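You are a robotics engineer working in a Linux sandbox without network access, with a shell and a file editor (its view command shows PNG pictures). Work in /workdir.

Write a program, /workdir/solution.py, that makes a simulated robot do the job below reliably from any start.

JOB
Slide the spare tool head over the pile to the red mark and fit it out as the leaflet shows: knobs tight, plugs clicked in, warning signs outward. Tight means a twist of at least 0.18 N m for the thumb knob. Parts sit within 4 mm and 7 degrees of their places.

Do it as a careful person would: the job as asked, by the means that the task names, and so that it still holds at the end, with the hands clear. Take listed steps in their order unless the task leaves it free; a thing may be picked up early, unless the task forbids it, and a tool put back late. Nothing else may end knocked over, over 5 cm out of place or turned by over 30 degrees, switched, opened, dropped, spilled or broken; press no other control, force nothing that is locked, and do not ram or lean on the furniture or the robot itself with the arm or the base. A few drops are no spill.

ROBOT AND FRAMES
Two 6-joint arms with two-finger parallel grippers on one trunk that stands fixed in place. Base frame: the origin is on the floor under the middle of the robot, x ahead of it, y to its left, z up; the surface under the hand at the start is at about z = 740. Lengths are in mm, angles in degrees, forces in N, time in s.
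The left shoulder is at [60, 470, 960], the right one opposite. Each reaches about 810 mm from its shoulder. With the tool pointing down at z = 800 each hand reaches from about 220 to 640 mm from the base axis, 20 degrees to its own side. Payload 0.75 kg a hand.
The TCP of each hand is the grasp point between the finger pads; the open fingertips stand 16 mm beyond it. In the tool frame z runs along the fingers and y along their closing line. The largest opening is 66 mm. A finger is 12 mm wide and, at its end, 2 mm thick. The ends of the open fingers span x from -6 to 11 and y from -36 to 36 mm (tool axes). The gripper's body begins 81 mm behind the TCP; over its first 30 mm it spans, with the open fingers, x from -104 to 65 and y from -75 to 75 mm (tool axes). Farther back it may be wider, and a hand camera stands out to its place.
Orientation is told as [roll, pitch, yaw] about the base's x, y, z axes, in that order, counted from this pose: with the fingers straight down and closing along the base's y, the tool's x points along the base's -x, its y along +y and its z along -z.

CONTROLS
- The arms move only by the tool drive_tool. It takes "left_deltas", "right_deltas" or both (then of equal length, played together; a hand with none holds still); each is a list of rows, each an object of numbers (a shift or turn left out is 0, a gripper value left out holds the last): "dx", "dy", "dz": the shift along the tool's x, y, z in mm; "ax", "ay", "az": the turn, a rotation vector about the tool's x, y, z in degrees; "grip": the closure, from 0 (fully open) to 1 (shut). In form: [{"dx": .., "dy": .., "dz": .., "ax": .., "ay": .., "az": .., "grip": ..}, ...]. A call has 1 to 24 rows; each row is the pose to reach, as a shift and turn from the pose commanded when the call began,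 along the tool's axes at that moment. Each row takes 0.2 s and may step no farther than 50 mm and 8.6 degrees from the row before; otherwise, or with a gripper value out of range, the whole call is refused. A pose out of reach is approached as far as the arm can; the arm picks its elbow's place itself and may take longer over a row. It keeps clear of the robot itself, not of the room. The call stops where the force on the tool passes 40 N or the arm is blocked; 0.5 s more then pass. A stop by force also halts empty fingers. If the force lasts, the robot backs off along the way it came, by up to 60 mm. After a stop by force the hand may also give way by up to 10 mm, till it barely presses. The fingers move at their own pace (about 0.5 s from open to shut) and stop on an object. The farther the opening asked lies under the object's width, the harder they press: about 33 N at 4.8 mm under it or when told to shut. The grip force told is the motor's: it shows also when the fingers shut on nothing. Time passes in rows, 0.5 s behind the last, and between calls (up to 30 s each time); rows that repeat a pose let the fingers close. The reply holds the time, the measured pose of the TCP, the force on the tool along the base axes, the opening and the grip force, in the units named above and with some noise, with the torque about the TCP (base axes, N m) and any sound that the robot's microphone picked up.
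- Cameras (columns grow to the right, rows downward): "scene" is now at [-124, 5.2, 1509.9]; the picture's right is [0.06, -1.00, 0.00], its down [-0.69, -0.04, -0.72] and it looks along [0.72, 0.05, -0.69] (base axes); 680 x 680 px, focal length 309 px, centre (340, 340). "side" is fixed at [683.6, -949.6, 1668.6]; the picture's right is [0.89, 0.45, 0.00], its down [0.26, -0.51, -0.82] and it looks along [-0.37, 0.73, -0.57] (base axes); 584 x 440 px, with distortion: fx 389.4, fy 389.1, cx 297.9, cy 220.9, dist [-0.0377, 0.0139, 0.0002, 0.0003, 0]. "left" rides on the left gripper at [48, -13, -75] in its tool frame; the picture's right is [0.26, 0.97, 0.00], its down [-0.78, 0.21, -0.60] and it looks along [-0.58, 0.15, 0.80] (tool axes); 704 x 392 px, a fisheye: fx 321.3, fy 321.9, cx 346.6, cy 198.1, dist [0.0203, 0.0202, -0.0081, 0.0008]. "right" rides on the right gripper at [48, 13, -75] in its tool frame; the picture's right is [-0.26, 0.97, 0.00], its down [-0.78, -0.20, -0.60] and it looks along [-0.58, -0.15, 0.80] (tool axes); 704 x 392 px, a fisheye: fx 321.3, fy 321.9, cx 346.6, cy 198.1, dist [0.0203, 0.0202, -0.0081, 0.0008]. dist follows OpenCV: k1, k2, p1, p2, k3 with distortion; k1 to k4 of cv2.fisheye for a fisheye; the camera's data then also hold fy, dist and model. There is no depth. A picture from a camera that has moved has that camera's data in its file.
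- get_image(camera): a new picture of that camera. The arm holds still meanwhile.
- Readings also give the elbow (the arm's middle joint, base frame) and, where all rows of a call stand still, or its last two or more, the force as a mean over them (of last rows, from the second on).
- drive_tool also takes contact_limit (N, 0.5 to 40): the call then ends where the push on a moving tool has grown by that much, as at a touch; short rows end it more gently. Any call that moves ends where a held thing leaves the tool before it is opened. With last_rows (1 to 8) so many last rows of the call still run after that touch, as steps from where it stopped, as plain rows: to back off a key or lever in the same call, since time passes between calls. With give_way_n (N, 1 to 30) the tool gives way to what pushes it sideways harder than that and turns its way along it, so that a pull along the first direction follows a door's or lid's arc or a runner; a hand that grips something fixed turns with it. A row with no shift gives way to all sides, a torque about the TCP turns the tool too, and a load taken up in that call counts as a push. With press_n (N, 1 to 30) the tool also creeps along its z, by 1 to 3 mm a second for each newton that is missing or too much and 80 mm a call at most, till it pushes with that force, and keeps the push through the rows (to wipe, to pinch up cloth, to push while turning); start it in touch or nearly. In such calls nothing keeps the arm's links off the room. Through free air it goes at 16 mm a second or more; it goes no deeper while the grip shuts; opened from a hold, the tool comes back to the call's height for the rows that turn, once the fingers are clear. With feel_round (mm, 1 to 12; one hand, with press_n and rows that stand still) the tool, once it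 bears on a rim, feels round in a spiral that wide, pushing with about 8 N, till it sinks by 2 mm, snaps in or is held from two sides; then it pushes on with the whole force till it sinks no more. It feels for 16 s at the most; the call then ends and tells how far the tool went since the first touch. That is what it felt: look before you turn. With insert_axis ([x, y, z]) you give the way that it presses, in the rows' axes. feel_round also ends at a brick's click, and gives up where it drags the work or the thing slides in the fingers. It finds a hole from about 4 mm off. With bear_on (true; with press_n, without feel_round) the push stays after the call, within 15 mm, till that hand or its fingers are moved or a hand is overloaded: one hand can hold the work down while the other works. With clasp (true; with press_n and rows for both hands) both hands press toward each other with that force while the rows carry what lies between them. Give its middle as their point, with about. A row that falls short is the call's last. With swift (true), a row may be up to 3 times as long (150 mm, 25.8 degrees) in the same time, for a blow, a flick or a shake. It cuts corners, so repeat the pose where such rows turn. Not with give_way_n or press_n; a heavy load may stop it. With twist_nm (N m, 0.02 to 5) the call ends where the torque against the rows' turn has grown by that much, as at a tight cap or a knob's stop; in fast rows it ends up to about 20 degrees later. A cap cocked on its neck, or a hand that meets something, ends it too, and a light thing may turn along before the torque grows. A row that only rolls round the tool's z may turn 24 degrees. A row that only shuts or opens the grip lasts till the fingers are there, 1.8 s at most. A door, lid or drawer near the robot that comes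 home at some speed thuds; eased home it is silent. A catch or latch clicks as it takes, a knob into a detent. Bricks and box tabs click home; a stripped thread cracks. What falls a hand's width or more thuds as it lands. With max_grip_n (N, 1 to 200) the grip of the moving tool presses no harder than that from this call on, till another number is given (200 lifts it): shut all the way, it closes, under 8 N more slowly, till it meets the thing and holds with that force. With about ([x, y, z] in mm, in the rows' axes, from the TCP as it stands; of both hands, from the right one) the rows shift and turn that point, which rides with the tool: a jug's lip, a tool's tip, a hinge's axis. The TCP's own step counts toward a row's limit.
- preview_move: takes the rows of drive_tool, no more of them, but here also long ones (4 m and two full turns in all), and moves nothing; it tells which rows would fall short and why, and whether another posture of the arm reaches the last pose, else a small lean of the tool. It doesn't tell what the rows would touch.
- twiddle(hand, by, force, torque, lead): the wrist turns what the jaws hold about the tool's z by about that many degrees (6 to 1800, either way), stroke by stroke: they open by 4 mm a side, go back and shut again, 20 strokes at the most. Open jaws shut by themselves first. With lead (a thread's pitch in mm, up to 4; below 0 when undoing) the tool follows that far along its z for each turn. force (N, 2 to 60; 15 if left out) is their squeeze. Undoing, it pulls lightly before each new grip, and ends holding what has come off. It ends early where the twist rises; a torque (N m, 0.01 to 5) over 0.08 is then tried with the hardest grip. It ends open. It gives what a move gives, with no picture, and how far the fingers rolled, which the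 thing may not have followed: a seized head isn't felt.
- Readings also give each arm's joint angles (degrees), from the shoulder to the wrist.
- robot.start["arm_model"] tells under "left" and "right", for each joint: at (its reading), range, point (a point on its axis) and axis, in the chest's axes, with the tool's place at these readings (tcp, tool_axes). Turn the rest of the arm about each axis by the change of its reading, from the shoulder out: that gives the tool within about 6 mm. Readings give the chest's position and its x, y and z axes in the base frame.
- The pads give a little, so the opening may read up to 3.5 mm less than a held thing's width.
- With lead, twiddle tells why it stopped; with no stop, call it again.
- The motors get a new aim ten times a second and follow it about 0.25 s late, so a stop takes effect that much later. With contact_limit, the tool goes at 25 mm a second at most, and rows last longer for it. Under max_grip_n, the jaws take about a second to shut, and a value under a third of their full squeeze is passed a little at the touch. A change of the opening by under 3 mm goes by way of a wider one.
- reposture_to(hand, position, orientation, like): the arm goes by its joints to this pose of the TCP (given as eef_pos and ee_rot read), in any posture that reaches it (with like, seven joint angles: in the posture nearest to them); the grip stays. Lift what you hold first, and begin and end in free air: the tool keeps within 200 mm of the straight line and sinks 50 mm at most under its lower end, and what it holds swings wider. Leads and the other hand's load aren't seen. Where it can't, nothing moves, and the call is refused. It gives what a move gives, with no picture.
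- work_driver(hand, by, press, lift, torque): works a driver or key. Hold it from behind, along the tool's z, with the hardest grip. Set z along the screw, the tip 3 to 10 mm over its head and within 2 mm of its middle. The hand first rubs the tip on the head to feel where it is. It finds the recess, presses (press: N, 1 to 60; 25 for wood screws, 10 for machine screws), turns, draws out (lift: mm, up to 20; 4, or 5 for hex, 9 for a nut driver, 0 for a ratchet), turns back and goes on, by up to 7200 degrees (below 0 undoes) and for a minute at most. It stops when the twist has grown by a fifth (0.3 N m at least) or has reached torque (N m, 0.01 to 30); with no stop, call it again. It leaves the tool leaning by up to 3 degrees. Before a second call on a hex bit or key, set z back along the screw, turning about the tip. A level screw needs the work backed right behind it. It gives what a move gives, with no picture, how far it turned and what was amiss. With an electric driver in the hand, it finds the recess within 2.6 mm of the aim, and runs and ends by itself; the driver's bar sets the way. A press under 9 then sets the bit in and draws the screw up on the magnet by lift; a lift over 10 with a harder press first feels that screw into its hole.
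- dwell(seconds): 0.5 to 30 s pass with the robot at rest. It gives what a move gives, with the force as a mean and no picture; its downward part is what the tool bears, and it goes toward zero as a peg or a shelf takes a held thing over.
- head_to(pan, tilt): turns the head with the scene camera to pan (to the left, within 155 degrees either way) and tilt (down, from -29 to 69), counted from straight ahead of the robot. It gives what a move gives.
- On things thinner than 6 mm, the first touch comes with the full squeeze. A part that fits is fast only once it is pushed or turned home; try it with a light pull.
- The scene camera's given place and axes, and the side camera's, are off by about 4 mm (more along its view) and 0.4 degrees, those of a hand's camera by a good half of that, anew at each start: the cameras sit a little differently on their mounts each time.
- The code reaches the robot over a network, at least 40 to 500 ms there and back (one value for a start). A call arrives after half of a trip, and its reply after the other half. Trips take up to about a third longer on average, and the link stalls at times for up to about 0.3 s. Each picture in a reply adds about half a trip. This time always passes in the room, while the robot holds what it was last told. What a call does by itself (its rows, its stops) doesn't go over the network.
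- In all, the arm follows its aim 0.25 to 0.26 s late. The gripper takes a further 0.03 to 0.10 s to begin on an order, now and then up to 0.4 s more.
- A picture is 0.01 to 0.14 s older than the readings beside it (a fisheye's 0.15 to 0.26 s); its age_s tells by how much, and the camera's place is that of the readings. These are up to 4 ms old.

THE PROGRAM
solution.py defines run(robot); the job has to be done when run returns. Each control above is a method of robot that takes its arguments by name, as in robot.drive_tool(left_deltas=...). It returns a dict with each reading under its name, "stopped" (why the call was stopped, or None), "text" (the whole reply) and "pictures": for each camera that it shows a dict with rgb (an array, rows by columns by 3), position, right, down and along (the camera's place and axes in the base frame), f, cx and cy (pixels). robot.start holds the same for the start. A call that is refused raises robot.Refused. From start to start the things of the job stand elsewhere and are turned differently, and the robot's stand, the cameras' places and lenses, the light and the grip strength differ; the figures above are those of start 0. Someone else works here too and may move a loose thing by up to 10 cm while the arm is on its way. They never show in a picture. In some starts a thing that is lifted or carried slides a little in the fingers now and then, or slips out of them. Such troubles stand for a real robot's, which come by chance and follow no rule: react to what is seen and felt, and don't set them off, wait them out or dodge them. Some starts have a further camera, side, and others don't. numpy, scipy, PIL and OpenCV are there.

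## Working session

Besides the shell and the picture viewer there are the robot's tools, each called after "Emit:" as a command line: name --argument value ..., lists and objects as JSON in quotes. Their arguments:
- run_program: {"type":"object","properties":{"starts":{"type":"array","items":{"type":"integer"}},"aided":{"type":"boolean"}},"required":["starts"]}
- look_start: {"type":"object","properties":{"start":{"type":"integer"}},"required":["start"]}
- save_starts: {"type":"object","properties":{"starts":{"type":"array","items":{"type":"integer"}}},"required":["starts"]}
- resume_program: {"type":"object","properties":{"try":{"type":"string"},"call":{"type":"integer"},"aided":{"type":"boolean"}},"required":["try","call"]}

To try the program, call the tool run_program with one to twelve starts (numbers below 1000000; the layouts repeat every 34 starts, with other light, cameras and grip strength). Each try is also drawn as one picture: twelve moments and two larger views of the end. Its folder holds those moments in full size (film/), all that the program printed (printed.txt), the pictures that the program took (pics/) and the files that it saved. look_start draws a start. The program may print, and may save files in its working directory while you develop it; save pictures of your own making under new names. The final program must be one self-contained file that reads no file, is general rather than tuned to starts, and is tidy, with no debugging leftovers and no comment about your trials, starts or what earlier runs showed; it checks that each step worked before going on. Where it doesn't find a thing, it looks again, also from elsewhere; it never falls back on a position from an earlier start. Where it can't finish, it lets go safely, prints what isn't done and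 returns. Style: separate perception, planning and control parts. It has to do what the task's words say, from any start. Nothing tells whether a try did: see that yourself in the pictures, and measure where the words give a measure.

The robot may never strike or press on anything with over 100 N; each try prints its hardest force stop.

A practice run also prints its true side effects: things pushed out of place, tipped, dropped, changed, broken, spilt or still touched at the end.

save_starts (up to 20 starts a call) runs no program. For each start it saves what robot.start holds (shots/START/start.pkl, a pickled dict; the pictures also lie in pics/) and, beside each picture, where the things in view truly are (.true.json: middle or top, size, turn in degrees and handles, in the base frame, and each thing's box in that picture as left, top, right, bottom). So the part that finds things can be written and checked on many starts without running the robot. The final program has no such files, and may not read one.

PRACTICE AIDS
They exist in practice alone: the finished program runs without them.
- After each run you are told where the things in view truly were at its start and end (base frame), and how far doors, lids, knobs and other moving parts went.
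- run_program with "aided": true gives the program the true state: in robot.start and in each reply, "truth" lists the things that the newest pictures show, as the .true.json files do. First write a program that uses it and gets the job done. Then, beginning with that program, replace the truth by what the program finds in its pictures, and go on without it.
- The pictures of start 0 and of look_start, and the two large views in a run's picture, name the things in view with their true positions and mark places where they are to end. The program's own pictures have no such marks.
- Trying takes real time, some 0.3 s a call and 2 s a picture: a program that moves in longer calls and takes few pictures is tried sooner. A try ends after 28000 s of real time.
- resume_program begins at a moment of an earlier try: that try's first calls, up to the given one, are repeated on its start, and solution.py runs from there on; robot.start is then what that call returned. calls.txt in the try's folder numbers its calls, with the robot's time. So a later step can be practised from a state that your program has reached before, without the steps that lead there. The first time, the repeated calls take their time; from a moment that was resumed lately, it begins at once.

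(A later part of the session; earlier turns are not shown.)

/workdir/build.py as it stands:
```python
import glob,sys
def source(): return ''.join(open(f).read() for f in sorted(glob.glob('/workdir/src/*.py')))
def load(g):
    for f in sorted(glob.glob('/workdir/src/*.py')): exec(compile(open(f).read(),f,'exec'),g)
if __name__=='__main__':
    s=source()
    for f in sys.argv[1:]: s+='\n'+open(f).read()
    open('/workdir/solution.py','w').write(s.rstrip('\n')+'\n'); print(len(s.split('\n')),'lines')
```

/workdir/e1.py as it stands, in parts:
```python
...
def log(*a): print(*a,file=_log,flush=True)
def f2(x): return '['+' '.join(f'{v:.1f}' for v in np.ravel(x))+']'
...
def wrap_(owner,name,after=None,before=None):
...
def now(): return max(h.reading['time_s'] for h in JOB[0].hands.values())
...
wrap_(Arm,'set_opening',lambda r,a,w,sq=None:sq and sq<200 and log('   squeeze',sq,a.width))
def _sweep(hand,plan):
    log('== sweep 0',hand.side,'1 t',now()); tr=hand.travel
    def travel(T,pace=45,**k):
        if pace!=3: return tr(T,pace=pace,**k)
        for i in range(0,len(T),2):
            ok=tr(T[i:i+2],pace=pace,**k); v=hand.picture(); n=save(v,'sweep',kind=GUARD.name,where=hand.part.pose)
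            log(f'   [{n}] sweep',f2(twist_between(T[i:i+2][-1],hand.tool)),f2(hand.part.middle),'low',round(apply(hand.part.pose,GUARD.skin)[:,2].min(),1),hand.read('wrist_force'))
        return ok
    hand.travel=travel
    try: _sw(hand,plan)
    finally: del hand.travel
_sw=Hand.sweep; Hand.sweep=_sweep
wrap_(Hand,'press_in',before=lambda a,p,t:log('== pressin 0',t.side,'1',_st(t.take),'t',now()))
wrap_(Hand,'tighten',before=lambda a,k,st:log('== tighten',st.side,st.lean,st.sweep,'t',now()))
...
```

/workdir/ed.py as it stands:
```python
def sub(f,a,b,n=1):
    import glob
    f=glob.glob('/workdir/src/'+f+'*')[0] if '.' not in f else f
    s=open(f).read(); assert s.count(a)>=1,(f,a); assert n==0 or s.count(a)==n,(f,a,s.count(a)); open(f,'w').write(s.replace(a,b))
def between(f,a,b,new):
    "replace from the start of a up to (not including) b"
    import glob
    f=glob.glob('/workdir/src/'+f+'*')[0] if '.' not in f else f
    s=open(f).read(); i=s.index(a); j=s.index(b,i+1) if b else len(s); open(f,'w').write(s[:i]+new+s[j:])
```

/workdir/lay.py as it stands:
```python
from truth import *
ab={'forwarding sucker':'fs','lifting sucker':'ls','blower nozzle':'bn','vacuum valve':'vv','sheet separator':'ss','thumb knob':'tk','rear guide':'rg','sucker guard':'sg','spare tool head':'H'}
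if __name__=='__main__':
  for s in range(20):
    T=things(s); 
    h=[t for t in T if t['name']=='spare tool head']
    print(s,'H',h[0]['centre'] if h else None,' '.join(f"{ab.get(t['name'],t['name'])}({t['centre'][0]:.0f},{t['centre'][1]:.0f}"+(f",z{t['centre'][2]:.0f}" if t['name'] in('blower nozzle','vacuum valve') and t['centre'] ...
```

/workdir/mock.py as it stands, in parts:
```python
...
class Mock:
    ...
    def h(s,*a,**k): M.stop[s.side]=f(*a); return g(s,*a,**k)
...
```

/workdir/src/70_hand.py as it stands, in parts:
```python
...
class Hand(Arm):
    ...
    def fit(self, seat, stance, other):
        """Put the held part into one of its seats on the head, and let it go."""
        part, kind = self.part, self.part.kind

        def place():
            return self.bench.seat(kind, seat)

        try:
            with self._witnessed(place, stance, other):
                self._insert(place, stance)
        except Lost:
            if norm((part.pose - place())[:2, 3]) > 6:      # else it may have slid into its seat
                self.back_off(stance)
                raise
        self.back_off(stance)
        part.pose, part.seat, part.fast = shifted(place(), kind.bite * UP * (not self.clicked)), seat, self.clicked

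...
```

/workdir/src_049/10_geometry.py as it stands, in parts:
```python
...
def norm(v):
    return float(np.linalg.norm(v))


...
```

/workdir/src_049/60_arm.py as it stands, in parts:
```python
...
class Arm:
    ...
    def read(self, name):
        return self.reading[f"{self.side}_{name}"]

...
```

```bash
cd /workdir && cat src/24_parts.py
```

```text
class Kind:
    """A sort of part. Its frame has the origin at its foot and z along its upright axis."""

    def __init__(self, name, body, seats, entry, grasps, folds, tint=None, bulk=(0, 0, 0), sides=((1, 0, 0),),
                 short=0.0, relay=3.0, tip=0.0, over=11.0, lead_in=0.0, slant=0.0, clicks=False, slots=(), frail=(),
                 held_body=None, span=0.0, bite=0.0):
        self.name, self.body, self.skin = name, body, body.skin(5.0)
        self.held_body = held_body or body      # with the edges that tell most as it is seen between the fingers
        self.tint, self.bulk = tint, vec(*bulk)         # its colour, and the point where most of that is
        self.rests = [np.eye(4)] + [self._lying(vec(*side)) for side in sides]
        self.seats = [pose(seat) for seat in seats]     # its places on the head
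        self.entry = entry          # height over its place at which it is just clear
        self.high = entry + over    # the height at which it is brought
        self.tip = tip * UP         # the point that meets the hole or the stud
        self.toes = self.tip + vec((0, -span, 0), (0, span, 0))     # the ends of the edge that has to go in
        self.lead_in = vec(-lead_in, 0, 0)      # where it comes down before its place, and is looked at
        self.slant = nudged(np.eye(4), vec(0, 0, 0, 0, slant, 0), self.tip)     # as it is held on its way in
        self.short = short          # height over its place at which it may be let go
        self.bite = bite            # height over its place at which it stands till it is pressed or turned home
        self.clicks = clicks
        self.slots = [pose(slot) for slot in slots]     # where the rack holds it
        self.relay = relay          # the cost of standing it on the table on its way
        self.topples = relay == np.inf      # it is passed from hand to hand instead, or laid flat
        self.grasps, self.sites, self.widths, self.costs = map(np.array, zip(*grasps, *frail))
        self.frail = np.arange(len(self.grasps)) >= len(grasps)     # grasps that seldom hold a part that lies
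        self.symmetries = np.array([pose(rotation=rot_z(360 * i / folds)) for i in range(folds)])
        self.round = folds > 2
        self.height = body.corners[:, 2].max()
        self.middle = body.middle

    def _lying(self, side):
        """Its pose on a table when it has fallen toward one side."""
        planes = ConvexHull(self.body.skin(2.0)).equations
        facing = planes[planes[:, :3] @ side > 0.1]
        reach = -(facing[:, :3] @ self.skin.mean(0) + facing[:, 3]) / (facing[:, :3] @ side)
        *normal, offset = facing[reach.argmin()]
        return pose(-offset * UP, aligning(vec(*normal), -UP))


def pinches(site, width, azimuth=0, leans=range(-60, 141, 10), best=20, back=0.0, cost=0.0):
    """Grasps of a site on a part, as (tool pose, site, width, cost). back draws the hand back along its fingers."""
    grasps = []
    for lean in leans:
        axes = leaning(azimuth, lean)
        price = cost + back / 4 + abs(lean - best) / 40 + (abs(best) < 45) * (max(0, lean - 45) / 15 + (lean < 0))
        grasps.append((pose(site - axes @ (PINCH + back * UP), axes), site, width, price))
    return grasps


def top_pinches(height, top, width, cost=0.0, **options):
    """Grasps of a part's top end: a deep one, and for want of room some with the fingertips alone."""
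    return [grasp for z, back, more in ((height, 0, 0), (height, 5, 0), (top - 4, 3.5, 1), (top - 3, 5.5, 2))
            for grasp in pinches(z * UP, width, back=back, cost=cost + more, **options)]


def end_pinches(length):
    """Grasps from end to end of a part that lies, good only for laying it down elsewhere."""
    site = length / 2 * UP
    return [(pose(site - axes @ (PINCH + back * UP), axes), site, length, 8 + back / 4)
            for axes in (turn((90, 0, 0)), turn((-90, 0, 0))) for back in (0, 4)]


# Colours against the table's, as log ratios (lightness, red, yellow): the mean and the spread.
BLACK, DARK = vec((-1.1, 0, -0.13), (0.3, 0.12, 0.2)), vec((-0.7, -0.07, -0.27), (0.3, 0.12, 0.15))
BRASS, YELLOW = vec((-0.55, 0.17, 0.52), (0.25, 0.09, 0.2)), vec((-0.1, 0.04, 0.9), (0.3, 0.1, 0.35))
BLUE, PALE = vec((-0.45, -0.32, -0.72), (0.35, 0.17, 0.27)), vec((-0.2, -0.05, -0.22), (0.3, 0.08, 0.1))


def pair(x, y, z):
    return [(x, -y, z), (x, y, z)]


def make_sucker(name, cup, shank, flange, grip, colours, tint, place):
    shell, band, rubber = colours
    body = Body(2.0).lathe([
        (cup, 0, rubber), (cup, 0.9, rubber), (4, 5.7, "brass"), (4, 12.5, shell),
        (shank - 4.25, 12.5, shell), (shank, 17.6, shell), (shank, 46.8, shell), (flange, 46.8, shell),
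        (flange, 49.9, shell), (flange - 0.75, 50.6, shell), (grip, 50.6, shell), (grip, 63.9, band),
        (grip, 69, shell), (grip, 71.6, shell), (grip - 1, 72.9, shell), (4.1, 73.4, "brass")])
    return Kind(name, body, pair(*place, PLATE_TOP - 46.8), 46.8, top_pinches(63, 72.5, 2 * grip), 36,
                tint, (0, 0, 44))


def make_plug(name, stem, radius, spot, colour, tint, places):
    top = stem + 22.4
    body = Body(1.5).lathe([
        (2.6, 0, "bronze"), (3.9, 2.3, "bronze"), (3.9, stem, colour), (radius, stem, colour),
        (radius, top - 1.75, colour), (radius - 1.1, top, colour), (spot, top + 0.35, "dark")])
    grasps = top_pinches(stem + 14, top - 1, 2 * radius) + end_pinches(top)
    return Kind(name, body, [vec(*place) - stem * UP for place in places], stem, grasps, 36,
                tint, (0, 0, stem + 10), relay=8, clicks=True, bite=4.6)


KNOB_GRIP, KNOB_PITCH, THREAD = vec(0, 0, 22), 1.0, 6.4     # THREAD: its way from first bite to seat


def make_knob():
    body = Body(1.5).lathe([(10, 0, "dark"), (10, 4.2, "dark"), (7.5, 4.2, "dark"), (7.5, 15.2, "dark"),
                            (15, 15.2, "dark"), (15, 25.7, "dark"), (13, 28.3, "lid")])
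    grasps = top_pinches(KNOB_GRIP[2], 26.5, 30, best=10) + end_pinches(28.3)
    grasps += pinches(18 * UP, 30, leans=range(120, 181, 10), back=4)
    return Kind("thumb knob", body, pair(-58.1, 86, PLATE_TOP + 3.2), STUD_TOP - PLATE_TOP - 3.2, grasps, 36,
                DARK, (0, 0, 19), [(1, 0, 0), (0, 0, 1)], short=THREAD, bite=THREAD)


def make_separator():
    body = Body(2.5)
    for xs, zs in (((-16.2, 10.9), (65.1, 68.6)), ((-16.2, -13.1), (7.1, 65.1)), ((-44.7, -13.1), (5, 7.1))):
        body.box(xs, (-11.85, 11.85), zs, edges=False)
    body.strip([(10.9, 65.1), (10.9, 68.6), (-16.2, 68.6), (-16.2, 7.1), (-44.7, 7.1), (-44.7, 5),
                (-13.1, 5), (-13.1, 65.1)], 11.85).circle(0, 0, 68.6, 3.9)
    body.box((-44.3, -9.6), (-13, 13), (0, 5)).lathe([(9.4, 8.6, "dark"), (9.4, 15.8, "dark")], -34, 0)
    body.lines([(-16.3, y, z) for y, z in ((3.1, 22.2), (3.1, 54.8), (-3.1, 54.8), (-3.1, 22.2))], True)
    grasps = pinches(vec(-15, 0, 68), 24, best=25) + pinches(vec(-12, 0, 70), 24, 180, best=0, cost=1)
    for x, azimuth in itertools.product((-14, -4, 5), (0, 180)):
        grasps += pinches(vec(x, 0, 66.5), 24, azimuth, back=4.5, cost=1.5 + (x + 14) / 20)
    for z, azimuth, sense in itertools.product((28, 38), (90, -90), (1, -1)):       # by its web, from the side
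        grasps += pinches(vec(-14.65, 0, z), 3.1, azimuth, sense * np.arange(50, 101, 10), 90 * sense, 3)
    by_ends = [grasp for (y, back), azimuth in itertools.product(((0, 0), (0, 4.5), (-7, 4.5), (7, 4.5)), (90, -90))
               for grasp in pinches(vec(-2.6, y, 67), 27, azimuth, range(-60, 71, 10), 20, back, 1.5 + abs(y) / 7)]
    return Kind("sheet separator", body, pair(-58.1, 86, PLATE_TOP - 65.3), STUD_TOP - PLATE_TOP,
                grasps, 1, YELLOW, (-10, 0, 60), [(1, 0, 0), (-1, 0, 0), (0, 1, 0), (0, -1, 0)],
                short=9.5, tip=65.3, over=19, lead_in=14, slant=2.5, frail=by_ends)


def make_guide():
    body = Body(2.5).box((-8.6, 8.6), (-12.6, 12.6), (52.1, 73.1))
    body.box((-3.75, 3.75), (-9.6, 9.6), (0, 52.1))
    grasps = top_pinches(66, 72, 25.5, cost=3.5) + top_pinches(66, 72, 17.5, azimuth=90)
    return Kind("rear guide", body, pair(-16, 123, PLATE_TOP - 52.1), 52.1, grasps, 2,
                DARK, (0, 0, 61), [(1, 0, 0), (0, 1, 0)], short=4, relay=8, lead_in=24,
                slots=[(5, -310, 0), (5, -400, 0)])


# Points on the guard's front: on its two warning signs, and on the bare plate about them.
SIGNS = vec(*[(-2.1, side * y, z) for side in (1, -1) for y in range(9, 30, 5) for z in (18, 23, 29, 35, 40)])
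MARGIN = vec(*[(-2.1, y, z) for y in (-38.5, 0, 38.5) for z in (18, 23, 29, 35, 40)],
             *[(-2.1, y, z) for y in range(-30, 31, 10) for z in (5, 11)])


def make_guard():
    body = Body(3.0).box((-2, 2), (-44.8, 44.8), (0, 47.7))
    for side in (1, -1):
        body.lines([(-2.1, side * y, z) for y, z in ((6, 15.8), (32, 15.8), (32, 43.7), (6, 43.7))], True)
    held_body = copy.deepcopy(body)
    held_body.step = 0.14
    for y, z in itertools.product((-44.8, 44.8), (0, 47.7)):
        held_body.lines([(-1.4, y, z), (1.4, y, z)])
    grasps = [grasp for azimuth in (90, -90) for y in (0, -20, 20, -35, 35) for grasp in
              pinches(vec(0, y, 43), 4, azimuth, range(-60, 71, 10), cost=abs(y) / 8)]
    for end, (z, *leans) in itertools.product((1, -1), ((10, -45, -55), (25, -35, -45), (38, -35))):
        grasps += pinches(vec(0, 42 * end, z), 4, 90 * end, leans, cost=4)      # by its ends, for sweeping
    for face, azimuth, y, lean in itertools.product((90, -90), (90, -90), (0, -15, 15, -28, 28), (0, 12, 24)):
        site, axes = vec(0, y, 23.85), rot_y(face) @ leaning(azimuth, lean)      # by its edges, when it lies flat
        grasps.append((pose(site - axes @ (PINCH[0], 0, FINGERTIP - 1.2 + lean / 11), axes), site, 47.7,
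                       1 + abs(y) / 20 + lean / 8))
    return Kind("sucker guard", body, [(-36, 0, PLATE_TOP)], 13.9, grasps, 1, DARK, (0, 0, 30),
                relay=np.inf, slots=[(75, -355, 0)], held_body=held_body, span=44.8)


SEPARATOR, KNOB, GUIDE, GUARD = make_separator(), make_knob(), make_guide(), make_guard()
GUARD_FLIPS = np.array([nudged(np.eye(4), 180 * twist, GUARD.middle) for twist in np.eye(7, 6, -1)[[0, 6, 4, 5]]])
FORWARDER = make_sucker("forwarding sucker", 12, 12.5, 17, 11.7, ("pale", "green", "green"), PALE, (-8, 74))
LIFTER = make_sucker("lifting sucker", 9, 9.45, 14, 8.65, ("dark", "dark", "dark"), BLACK, (-10, 24))
VALVE = make_plug("vacuum valve", 19.4, 12.1, 7.4, "blue", BLUE, [(46, -30, CARRIAGE_TOP)])
NOZZLE = make_plug("blower nozzle", 23.7, 8.05, 4.9, "brass", BRASS, pair(-58, 22, PLATE_TOP))

# Things that the hand works on and does not carry: the head's handle, and the front of a fitted separator.
GRIP = Kind("red handle", Body(3).lathe([(12, -15, "red"), (12, 12, "red")]), [], 0,
            pinches(0 * UP, 24, leans=range(-20, 71, 10)), 36)
WEB = Kind("web", SEPARATOR.body, [], 0, pinches(vec(-32, 0, 63), 0, leans=range(20, 61, 10), best=30), 1)
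WEB_FLUSH = -15.0           # the x of a separator's front when its web lies against the head's plate

# The leaflet's steps after the slide, in its order.
STEPS = [[SEPARATOR], [KNOB], [LIFTER, FORWARDER], [VALVE, NOZZLE], [GUARD, GUIDE]]
KINDS = sum(STEPS, [])
```

```bash
cd /workdir && python - <<'E'
from ed import *
sub('70','''            if norm((part.pose - place())[:2, 3]) > 6:      # else it may have slid into its seat''','''            if norm((part.pose - place())[:2, 3]) > 25:     # else it may have slid into its seat, as a look will show''')
s=open('e1.py').read()
a=s.index('def _sweep(hand,plan):'); b=s.index("wrap_(Hand,'press_in'")
s=s[:a]+"wrap_(Hand,'sweep',lambda r,h,p:log('   swept',f2(h.part.middle),h.read('wrist_force')),before=lambda h,p:log('== sweep 0',h.side,'1 t',now()))\n"+s[b:]
open('e1.py','w').write(s)
E
python build.py e1.py && time python mock.py 9 | tail -5; cp -r src src_050
```

```text
3213 lines
== rg 1 right 2 g 91 10/90 10/90 cost 1.2 t 328.0
== rg 1 left 1 g 92 20/-90 20/-90 cost 0.9 t 342.0
>>> The head stands at the mark and is fitted out.
real time 25 robot 361.0 MB 128 cpu 27
The head stands at the mark and is fitted out.
real	0m26.082s
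user	0m26.537s
sys	0m0.259s
```

Emit:
run_program --starts '[20,21,22,23,24,25]' --aided false

```text
start 20: the program ran to its end; ended at 1324 s after 766 calls; force stops 0; side effects: head guide0 on the floor; picture: runs/051_start20/film.png
truly, at the start (base frame, mm): lifting sucker middle [369.0, 483.0, 777.0], turned 155.0 degrees; forwarding sucker middle [310.0, 383.0, 777.0], turned 80.0 degrees; sheet separator middle [472.0, -483.0, 774.0], turned -2.0 degrees; rear guide middle [495.0, -290.0, 777.0], turned -90.0 degrees; lifting sucker middle [380.0, 135.0, 777.0], turned 157.0 degrees; forwarding sucker middle [341.0, 72.0, 777.0], turned -142.0 degrees; sheet separator middle [335.0, -307.0, 774.0], turned -33.0 degrees; rear guide middle [495.0, -380.0, 777.0], turned -90.0 degrees; sucker guard middle [565.0, -335.0, 764.0], turned -90.0 degrees; blower nozzle middle [722.0, 293.0, 763.0], turned 44.0 degrees; thumb knob middle [342.0, -193.0, 754.0], turned 53.0 degrees; blower nozzle middle [333.0, 211.0, 763.0], turned 57.0 degrees; thumb knob middle [302.0, -383.0, 754.0], turned 129.0 degrees; vacuum valve middle [453.0, 500.0, 761.0], turned 131.0 degrees; spare tool head middle [489.0, 21.0, 836.0], slid to 0.0 (shut 0.0, open 40.0)
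truly, at the end (base frame, mm): lifting sucker middle [480.0, 5.0, 829.0], turned 45.0 degrees; forwarding sucker middle [481.0, 55.0, 829.0], turned -20.0 degrees; sheet separator middle [414.0, 65.0, 809.0], turned -90.0 degrees; rear guide middle [685.0, -74.0, 7.0], turned 2.0 degrees; lifting sucker middle [479.0, -45.0, 829.0], turned 133.0 degrees; forwarding sucker middle [483.0, -93.0, 829.0], turned -163.0 degrees; sheet separator middle [414.0, -105.0, 809.0], turned -90.0 degrees; rear guide middle [474.0, -143.0, 825.0], turned -91.0 degrees; sucker guard middle [454.0, -21.0, 864.0], turned -90.0 degrees; blower nozzle middle [432.0, -42.0, 839.0], turned 3.0 degrees; thumb knob middle [432.0, 66.0, 858.0], turned -26.0 degrees; blower nozzle middle [432.0, 2.0, 840.0], turned 117.0 degrees; thumb knob middle [432.0, -106.0, 858.0], turned 118.0 degrees; vacuum valve middle [536.0, -50.0, 853.0], turned -120.0 degrees
truly, parts that move: spare tool head slides from 0 (shut) to 40 (open) mm: 0 at the start, 0 to 41.2 on the way, 39.8 at the end
Trying again: the rear guide slipped out of the left hand.
Not done: 1 x rear guide not fitted.

start 21: the program ran to its end; ended at 1394 s after 867 calls; force stops 0; side effects: none; picture: runs/051_start21/film.png
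truly, at the start (base frame, mm): lifting sucker middle [361.0, 89.0, 777.0], turned 111.0 degrees; forwarding sucker middle [383.0, 427.0, 777.0], turned -78.0 degrees; sheet separator middle [299.0, -131.0, 774.0], turned 94.0 degrees; rear guide middle [495.0, -340.0, 777.0], turned -90.0 degrees; lifting sucker middle [507.0, 188.0, 777.0], turned -158.0 degrees; forwarding sucker middle [675.0, 190.0, 777.0], turned -4.0 degrees; sheet separator middle [376.0, -64.0, 774.0], turned -103.0 degrees; rear guide middle [495.0, -430.0, 777.0], turned -90.0 degrees; sucker guard middle [565.0, -385.0, 764.0], turned -90.0 degrees; blower nozzle middle [345.0, 195.0, 763.0], turned 155.0 degrees; thumb knob middle [618.0, -507.0, 754.0], turned -49.0 degrees; blower nozzle middle [321.0, 44.0, 763.0], turned -105.0 degrees; thumb knob middle [340.0, -336.0, 754.0], turned -48.0 degrees; vacuum valve middle [651.0, 243.0, 761.0], turned -160.0 degrees; spare tool head middle [489.0, -29.0, 836.0], slid to 0.0 (shut 0.0, open 40.0)
truly, at the end (base frame, mm): lifting sucker middle [481.0, -93.0, 829.0], turned 91.0 degrees; forwarding sucker middle [481.0, -144.0, 829.0], turned -148.0 degrees; sheet separator middle [414.0, -156.0, 809.0], turned -90.0 degrees; rear guide middle [474.0, -193.0, 825.0], turned -90.0 degrees; lifting sucker middle [480.0, -46.0, 829.0], turned -97.0 degrees; forwarding sucker middle [482.0, 4.0, 829.0], turned 25.0 degrees; sheet separator middle [413.0, 18.0, 809.0], turned -91.0 degrees; rear guide middle [473.0, 53.0, 825.0], turned -90.0 degrees; sucker guard middle [456.0, -69.0, 864.0], turned -90.0 degrees; blower nozzle middle [432.0, -91.0, 839.0], turned 62.0 degrees; thumb knob middle [432.0, 17.0, 858.0], turned -45.0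 degrees; blower nozzle middle [432.0, -47.0, 840.0], turned -115.0 degrees; thumb knob middle [432.0, -155.0, 858.0], turned -65.0 degrees; vacuum valve middle [536.0, -99.0, 854.0], turned -117.0 degrees
truly, parts that move: spare tool head slides from 0 (shut) to 40 (open) mm: 0 at the start, 0 to 43.6 on the way, 39.5 at the end
Trying again: the sucker guard sits badly.
Not done: 1 x sucker guard not fitted.

start 22: the program ran to its end; ended at 1343 s after 691 calls; force stops 0; side effects: none; picture: runs/051_start22/film.png
truly, at the start (base frame, mm): lifting sucker middle [592.0, 290.0, 777.0], turned -44.0 degrees; forwarding sucker middle [606.0, 209.0, 777.0], turned 56.0 degrees; sheet separator middle [311.0, -433.0, 774.0], turned -176.0 degrees; rear guide middle [445.0, -240.0, 777.0], turned -90.0 degrees; lifting sucker middle [324.0, 578.0, 777.0], turned 117.0 degrees; forwarding sucker middle [451.0, 535.0, 777.0], turned -60.0 degrees; sheet separator middle [281.0, -20.0, 774.0], turned -27.0 degrees; rear guide middle [445.0, -330.0, 777.0], turned -90.0 degrees; sucker guard middle [515.0, -285.0, 764.0], turned -90.0 degrees; blower nozzle middle [394.0, 280.0, 763.0], turned -10.0 degrees; thumb knob middle [355.0, -314.0, 754.0], turned -76.0 degrees; blower nozzle middle [674.0, 226.0, 763.0], turned 34.0 degrees; thumb knob middle [297.0, -98.0, 754.0], turned 161.0 degrees; vacuum valve middle [269.0, 127.0, 761.0], turned 102.0 degrees; spare tool head middle [439.0, 71.0, 836.0], slid to 0.0 (shut 0.0, open 40.0)
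truly, at the end (base frame, mm): lifting sucker middle [431.0, 6.0, 829.0], turned -94.0 degrees; forwarding sucker middle [431.0, -43.0, 829.0], turned 46.0 degrees; sheet separator middle [363.0, -57.0, 809.0], turned -90.0 degrees; rear guide middle [425.0, -92.0, 825.0], turned -90.0 degrees; lifting sucker middle [431.0, 54.0, 829.0], turned 47.0 degrees; forwarding sucker middle [431.0, 105.0, 829.0], turned -110.0 degrees; sheet separator middle [363.0, 116.0, 809.0], turned -90.0 degrees; rear guide middle [425.0, 154.0, 825.0], turned -90.0 degrees; sucker guard middle [404.0, 29.0, 864.0], turned -90.0 degrees; blower nozzle middle [382.0, 52.0, 839.0], turned -30.0 degrees; thumb knob middle [382.0, 116.0, 858.0], turned 3.0 degrees; blower nozzle middle [382.0, 8.0, 840.0], turned -5.0 degrees; thumb knob middle [382.0, -56.0, 858.0], turned -94.0 degrees; vacuum valve middle [486.0, 0.0, 853.0], turned -151.0 degrees
truly, parts that move: spare tool head slides from 0 (shut) to 40 (open) mm: 0 at the start, 0 to 40.5 on the way, 40 at the end
The head stands at the mark and is fitted out.

start 23: the program ran to its end; ended at 1139 s after 738 calls; force stops 0; side effects: none; picture: runs/051_start23/film.png
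truly, at the start (base frame, mm): lifting sucker middle [325.0, 358.0, 777.0], turned -176.0 degrees; forwarding sucker middle [597.0, 154.0, 777.0], turned -151.0 degrees; sheet separator middle [533.0, -581.0, 774.0], turned -29.0 degrees; rear guide middle [495.0, -390.0, 777.0], turned -90.0 degrees; lifting sucker middle [716.0, 197.0, 777.0], turned -27.0 degrees; forwarding sucker middle [320.0, 211.0, 777.0], turned -167.0 degrees; sheet separator middle [329.0, -414.0, 774.0], turned -174.0 degrees; rear guide middle [495.0, -480.0, 777.0], turned -90.0 degrees; sucker guard middle [565.0, -435.0, 764.0], turned -90.0 degrees; blower nozzle middle [322.0, -104.0, 763.0], turned -144.0 degrees; thumb knob middle [288.0, -155.0, 754.0], turned -106.0 degrees; blower nozzle middle [372.0, -78.0, 763.0], turned 140.0 degrees; thumb knob middle [627.0, -310.0, 754.0], turned 114.0 degrees; vacuum valve middle [581.0, 348.0, 761.0], turned -74.0 degrees; spare tool head middle [489.0, -79.0, 836.0], slid to 0.0 (shut 0.0, open 40.0)
truly, at the end (base frame, mm): lifting sucker middle [481.0, -145.0, 829.0], turned 124.0 degrees; forwarding sucker middle [482.0, -47.0, 829.0], turned -162.0 degrees; sheet separator middle [413.0, -35.0, 809.0], turned -90.0 degrees; rear guide middle [474.0, -244.0, 825.0], turned -90.0 degrees; lifting sucker middle [479.0, -96.0, 829.0], turned -27.0 degrees; forwarding sucker middle [482.0, -194.0, 829.0], turned -115.0 degrees; sheet separator middle [413.0, -208.0, 809.0], turned -90.0 degrees; rear guide middle [475.0, 2.0, 825.0], turned 90.0 degrees; sucker guard middle [454.0, -120.0, 864.0], turned -90.0 degrees; blower nozzle middle [432.0, -143.0, 839.0], turned -114.0 degrees; thumb knob middle [432.0, -207.0, 858.0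], turned -126.0 degrees; blower nozzle middle [432.0, -99.0, 840.0], turned 140.0 degrees; thumb knob middle [432.0, -35.0, 858.0], turned 42.0 degrees; vacuum valve middle [536.0, -151.0, 854.0], turned -144.0 degrees
truly, parts that move: spare tool head slides from 0 (shut) to 40 (open) mm: 0 at the start, 0 to 41.2 on the way, 40.7 at the end
The head stands at the mark and is fitted out.

start 24: the program ran to its end; ended at 1305 s after 766 calls; force stops 0; side effects: none; picture: runs/051_start24/film.png
truly, at the start (base frame, mm): lifting sucker middle [446.0, 388.0, 777.0], turned 96.0 degrees; forwarding sucker middle [631.0, 76.0, 777.0], turned -52.0 degrees; sheet separator middle [285.0, -114.0, 774.0], turned -49.0 degrees; rear guide middle [495.0, -390.0, 777.0], turned -90.0 degrees; lifting sucker middle [379.0, 366.0, 777.0], turned -68.0 degrees; forwarding sucker middle [328.0, 5.0, 777.0], turned 29.0 degrees; sheet separator middle [399.0, -427.0, 774.0], turned -5.0 degrees; rear guide middle [495.0, -480.0, 777.0], turned -90.0 degrees; sucker guard middle [565.0, -435.0, 764.0], turned -90.0 degrees; blower nozzle middle [292.0, 391.0, 763.0], turned -154.0 degrees; thumb knob middle [378.0, -567.0, 754.0], turned -19.0 degrees; blower nozzle middle [293.0, 180.0, 763.0], turned 162.0 degrees; thumb knob middle [386.0, -139.0, 754.0], turned -74.0 degrees; vacuum valve middle [482.0, 337.0, 761.0], turned 28.0 degrees; spare tool head middle [489.0, -79.0, 836.0], slid to 0.0 (shut 0.0, open 40.0)
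truly, at the end (base frame, mm): lifting sucker middle [479.0, -96.0, 829.0], turned 155.0 degrees; forwarding sucker middle [481.0, -45.0, 829.0], turned -82.0 degrees; sheet separator middle [414.0, -206.0, 809.0], turned -90.0 degrees; rear guide middle [474.0, -243.0, 825.0], turned -90.0 degrees; lifting sucker middle [480.0, -144.0, 829.0], turned -137.0 degrees; forwarding sucker middle [481.0, -195.0, 829.0], turned 9.0 degrees; sheet separator middle [413.0, -35.0, 809.0], turned -90.0 degrees; rear guide middle [473.0, 2.0, 825.0], turned 90.0 degrees; sucker guard middle [454.0, -121.0, 864.0], turned -90.0 degrees; blower nozzle middle [432.0, -142.0, 839.0], turned -103.0 degrees; thumb knob middle [432.0, -206.0, 858.0], turned 13.0 degrees; blower nozzle middle [432.0, -98.0, 839.0], turned 154.0 degrees; thumb knob middle [432.0, -34.0, 858.0], turned -71.0 degrees; vacuum valve middle [536.0, -150.0, 854.0], turned 18.0 degrees
truly, parts that move: spare tool head slides from 0 (shut) to 40 (open) mm: 0 at the start, 0 to 41.1 on the way, 40.5 at the end
The head stands at the mark and is fitted out.

start 25: the program ran to its end; ended at 1747 s after 876 calls; force stops 0; side effects: none; picture: runs/051_start25/film.png
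truly, at the start (base frame, mm): lifting sucker middle [626.0, 225.0, 777.0], turned -52.0 degrees; forwarding sucker middle [710.0, 153.0, 777.0], turned 104.0 degrees; sheet separator middle [388.0, -462.0, 774.0], turned 125.0 degrees; rear guide middle [495.0, -340.0, 777.0], turned -90.0 degrees; lifting sucker middle [473.0, 424.0, 777.0], turned 57.0 degrees; forwarding sucker middle [723.0, 320.0, 777.0], turned 70.0 degrees; sheet separator middle [650.0, -206.0, 774.0], turned 5.0 degrees; rear guide middle [495.0, -430.0, 777.0], turned -90.0 degrees; sucker guard middle [565.0, -385.0, 764.0], turned -90.0 degrees; blower nozzle middle [305.0, 40.0, 763.0], turned -11.0 degrees; thumb knob middle [289.0, -130.0, 754.0], turned 112.0 degrees; blower nozzle middle [415.0, 382.0, 763.0], turned -18.0 degrees; thumb knob middle [383.0, -354.0, 754.0], turned 157.0 degrees; vacuum valve middle [392.0, 422.0, 761.0], turned 178.0 degrees; spare tool head middle [489.0, -29.0, 836.0], slid to 0.0 (shut 0.0, open 40.0); leaflet middle [799.0, -183.0, 873.0], turned -84.0 degrees
truly, at the end (base frame, mm): lifting sucker middle [479.0, -92.0, 829.0], turned -65.0 degrees; forwarding sucker middle [482.0, 6.0, 829.0], turned 54.0 degrees; sheet separator middle [413.0, 17.0, 809.0], turned -90.0 degrees; rear guide middle [474.0, 54.0, 825.0], turned -90.0 degrees; lifting sucker middle [481.0, -45.0, 829.0], turned 97.0 degrees; forwarding sucker middle [483.0, -143.0, 829.0], turned 0.0 degrees; sheet separator middle [413.0, -156.0, 809.0], turned -90.0 degrees; rear guide middle [474.0, -192.0, 825.0], turned -91.0 degrees; sucker guard middle [454.0, -68.0, 864.0], turned -90.0 degrees; blower nozzle middle [432.0, -47.0, 839.0], turned -26.0 degrees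; thumb knob middle [432.0, 17.0, 858.0], turned 126.0 degrees; blower nozzle middle [432.0, -91.0, 839.0], turned 14.0 degrees; thumb knob middle [432.0, -155.0, 858.0], turned 138.0 degrees; vacuum valve middle [536.0, -99.0, 854.0], turned -89.0 degrees
truly, parts that move: spare tool head slides from 0 (shut) to 40 (open) mm: 0 at the start, 0 to 43.4 on the way, 38.8 at the end
Trying again: the lifting sucker was missed by the fingers.
Trying again: the lifting sucker was missed by the fingers.
Trying again: the lifting sucker slipped out of the left hand.
Trying again: the left hand was stopped.
Trying again: the left hand was stopped.
The head stands at the mark and is fitted out.
```

```bash
cd /workdir; grep -n "^== rg" runs/051_start20/log.txt; n=$(grep -n "^== rg" runs/051_start20/log.txt | head -1 | cut -d: -f1); tail -n +$n runs/051_start20/log.txt | cut -c1-200
```

```text
287:== rg 0 right 1 g 91 10/90 10/90 cost 1.3 t 1039.0
305:== rg 1 right 2 g 91 10/90 10/90 cost 1.1 t 1083.9
312:== rg 1 left 1 g 92 20/-90 20/-90 cost 0.9 t 1112.4
== rg 0 right 1 g 91 10/90 10/90 cost 1.3 t 1039.0
   [128] pre [0.1 -0.7 0.0 0.0 0.0 0.2] 0.65 97 cam (0.73, 289)
   [129] pre [-0.5 -0.1 0.0 0.0 0.0 0.6] 0.6 99 cam (0.74, 113)
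   squeeze 5 17.8
   grip right 17.4 31.1 [-5.5, -0.7, 2.1]
   [130] held [-0.6 0.6 -0.4 0.5 -2.6 -0.7] 0.64 115 cam 0.72 w 17.4
   [131] held [0.5 0.0 -0.8 0.0 2.0 0.4] 0.66 114 cam 0.67 w 17.4
   [132] held [-0.3 -0.1 0.3 -0.0 0.3 0.2] 0.68 115 cam 0.68 w 17.4
   settle [0.0 0.0 55.1] [-1.3 -1.5 -0.5]
   settle [0.0 0.0 55.1] [0.1 0.1 0.3]
   tip to [0.0 0.0 47.1] [0.4 0.5 48.0] [6.7, 3.9, 3.9]
   [133] held [0.2 0.1 -0.3 0.1 -0.3 0.1] 0.67 98 cam 0.75 w 17.4
   tip to [0.6 0.5 33.4] [-0.1 -0.2 30.5] [3.4, 3.0, 5.1]
   tip to [0.6 0.5 15.5] [0.5 0.3 15.6] [3.7, 2.6, 4.8]
   tip to [0.6 0.5 4.0] [0.3 -0.1 3.3] [3.8, 3.5, 4.7]
   [134] seated rg [-0.3 0.3 -3.7 -2.1 0.7 -1.1] z 44.2 0.72 61 cam 0.67
   [135] seated rg [-0.2 -0.3 4.2 -0.5 -3.3 -1.7] z 52.1 0.76 75 cam 0.71
   [136] seated rg [0.1 -0.2 -2.2 -1.0 1.5 -2.5] z 45.7 0.66 62 cam 0.71
== rg 1 right 2 g 91 10/90 10/90 cost 1.1 t 1083.9
   [137] pre [0.0 0.2 0.0 0.0 0.0 0.2] 0.52 97 cam (0.65, 299)
   [138] pre [0.6 -0.3 0.0 0.0 0.0 -1.0] 0.66 99 cam (0.56, 108)
   squeeze 5 17.8
   grip right 17.4 31.0 [-9.0, -3.2, 1.8]
   [139] held [0.6 0.6 -0.8 -0.1 0.0 -0.3] 0.61 115 cam 0.6 w 17.4
   [140] held [0.2 0.0 -0.3 0.0 -0.1 -0.0] 0.6 114 cam 0.61 w 17.4
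== rg 1 left 1 g 92 20/-90 20/-90 cost 0.9 t 1112.4
   [141] pre [-0.1 0.6 0.0 0.0 0.0 -1.1] 0.59 129 cam (0.68, 159)
   [142] pre [-0.1 -0.4 0.0 -0.0 -0.0 0.9] 0.67 135 cam (0.66, 86)
   squeeze 5 17.8
   grip left 17.4 30.9 [1.9, -0.9, -0.1]
   ! left 1133.9 ['heard: thud', 'stopped in row 5 (left hand): the held thing left the tool; the commanded pose is now the measured one']
   ! left 1134.9 ['heard: thud']
>>> Trying again: the rear guide slipped out of the left hand.
== searched 18 160 1298.2 rg[-81 109 14]L missing []
>>> Not done: 1 x rear guide not fitted.
real time 1208 robot 1323.8 MB 324 cpu 156
```

```bash
cd /workdir && n=$(grep -n "^== sg" runs/051_start21/log.txt | head -1 | cut -d: -f1); tail -n +$n runs/051_start21/log.txt | cut -c1-200 | head -60
```

```text
== sg 0 right 1 g 8 20/90 20/90 cost 1.3 t 1196.5
   [142] pre [-0.2 0.8 0.0 0.0 0.0 0.0] 0.78 119 cam (0.61, 91)
   [143] pre [0.0 0.5 0.0 0.0 0.0 -0.0] 0.77 137 cam None
   squeeze 5 3.6
   grip right 3.6 5.0 [3.3, -1.1, 5.8]
   [144] held [-0.3 0.3 -0.3 0.5 -0.4 -0.2] 0.81 116 cam None w 3.6
   [145] held [-0.2 -0.1 0.8 -0.3 -0.7 0.0] 0.8 116 cam 0.74 w 3.6
   HEAD moved -2.5 to -42.5
   [146] witness [2.9 -0.0 -2.4 0.0 0.8 0.0] 0.79 170 cam 0.68 w 65.7
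   [147] held [0.0 0.3 0.0 0.1 -0.0 0.0] 0.54 117 cam 0.72 w 3.6 toes [-0.1 -1.3 22.0 -0.1 -1.3 21.6]
   settle [0.0 0.0 16.9] [0.7 1.3 1.8]
   settle [0.0 0.0 16.9] [-0.1 0.1 -0.7]
   tip to [0.0 0.0 8.9] [-0.8 -1.5 7.2] [4.5, 3.9, 4.6]
   [148] witness [-2.1 -0.0 0.7 -0.0 -0.1 -0.0] 0.81 145 cam 0.71 w 65.7
   [149] held [0.0 0.0 0.0 0.0 -0.0 0.1] 0.68 114 cam 0.75 w 3.6 toes [-0.7 0.3 7.6 -0.5 0.3 7.2]
   tip to [-0.6 0.3 0.0] [-1.2 0.3 0.1] [4.8, 3.9, 7.4]
   [150] witness [-0.2 -0.0 -0.2 0.0 0.1 0.0] 0.79 119 cam 0.7 w 65.7
   [151] held [-0.0 0.0 0.0 -0.9 0.0 0.1] 0.79 96 cam 0.81 w 3.6 toes [-1.2 0.2 0.4 -1.4 0.1 0.4]
   [152] seated sg [-0.3 -0.1 -0.1 0.0 5.8 0.0] z 99.9 0.71 156 cam 0.7
   [154] seated sg [-0.6 0.2 0.1 -0.2 5.7 -0.1] z 100.1 0.66 167 cam 0.72
   [156] seated sg [-0.8 -0.0 0.6 -0.1 5.5 -0.2] z 100.6 0.77 167 cam 0.71
   [158] seated sg [1.1 -0.0 -0.0 -0.5 0.0 -0.2] z 100.0 0.49 167 cam 0.68
>>> Trying again: the sucker guard sits badly.
== rg 0 right 1 g 90 0/90 0/90 cost 1.3 t 1262.3
   [160] pre [0.2 1.4 0.0 0.0 0.0 1.4] 0.55 84 cam (0.69, 191)
   [161] pre [-0.2 -1.3 0.0 0.0 0.0 -1.4] 0.62 97 cam (0.6, 86)
   squeeze 5 17.8
   grip right 17.4 33.0 [-7.6, -1.8, -1.0]
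   [162] held [0.0 0.6 -0.0 0.3 0.3 -0.4] 0.61 105 cam 0.62 w 17.4
   [163] held [0.2 0.2 -0.4 0.0 -0.1 -0.4] 0.63 102 cam 0.69 w 17.4
   settle [0.0 0.0 55.1] [-1.3 -1.1 -2.0]
   settle [0.0 0.0 55.1] [-0.6 -0.3 -0.4]
   tip to [0.0 0.0 47.1] [-0.4 -0.0 46.4] [4.0, 3.3, 3.6]
   [164] held [0.3 -0.0 -0.2 1.3 -2.5 1.7] 0.72 72 cam 0.75 w 17.4
   tip to [1.5 2.4 31.8] [1.3 2.7 31.8] [2.0, 2.0, 3.5]
   tip to [1.5 2.4 16.8] [0.4 2.2 17.0] [3.9, 2.8, 4.9]
   tip to [1.5 2.4 4.0] [0.2 1.8 3.4] [3.1, 2.0, 4.2]
   [165] seated rg [-0.1 -0.1 -1.8 -0.9 0.4 0.1] z 46.1 0.53 55 cam 0.71
   [166] seated rg [-0.2 -0.1 2.5 0.2 -1.3 -0.9] z 50.4 0.65 75 cam 0.73
== rg 1 right 1 g 93 30/90 30/90 cost 6.0 t 1308.8
   [167] pre [-0.4 -0.2 0.0 0.0 0.0 0.7] 0.63 101 cam (0.73, 284)
   [168] pre [0.5 -0.2 0.0 0.0 0.0 -0.6] 0.67 107 cam (0.72, 265)
   squeeze 5 17.8
   grip right 17.4 33.5 [-11.2, 2.6, 2.2]
   [169] held [-0.6 0.5 -0.0 -0.1 0.1 -0.6] 0.7 124 cam 0.72 w 17.4
   [170] held [0.0 0.1 -0.2 0.1 1.9 0.3] 0.73 115 cam 0.63 w 17.4
   [171] held [-0.2 -0.1 0.3 -0.0 -0.2 -0.1] 0.68 122 cam 0.67 w 17.4
   settle [0.0 0.0 55.1] [0.4 1.1 4.3]
   settle [0.0 0.0 55.1] [-0.5 -0.4 -2.5]
   tip to [0.0 0.0 47.1] [-1.0 -0.7 44.4] [12.6, 10.9, 2.2]
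   [172] held [0.3 0.1 -0.5 0.0 0.2 -0.0] 0.71 100 cam 0.75 w 17.4
   tip to [-0.6 -1.5 29.2] [-0.7 -1.4 26.3] [13.1, 12.5, 2.3]
   tip to [-0.6 -1.5 11.3] [-0.1 -0.1 10.9] [7.8, 9.5, 3.6]
   tip to [-0.6 -1.5 4.0] [-0.3 0.1 9.9] [4.8, 4.2, 5.2]
   tip to [-0.6 -1.5 63.1] [0.1 0.9 74.4] [-19.7, -19.9, -6.6]
   [173] held [-0.3 -0.1 0.4 0.1 -0.2 0.1] 0.67 122 cam 0.67 w 17.4
   [174] held [0.1 -0.0 -0.2 -0.1 -0.1 0.1] 0.7 121 cam 0.68 w 17.4
   settle [0.0 0.0 55.1] [1.1 0.5 3.2]
   settle [0.0 0.0 55.1] [-0.3 0.1 0.6]
   tip to [0.0 0.0 47.1] [0.2 -0.9 47.0] [9.4, 9.1, 3.3]
```

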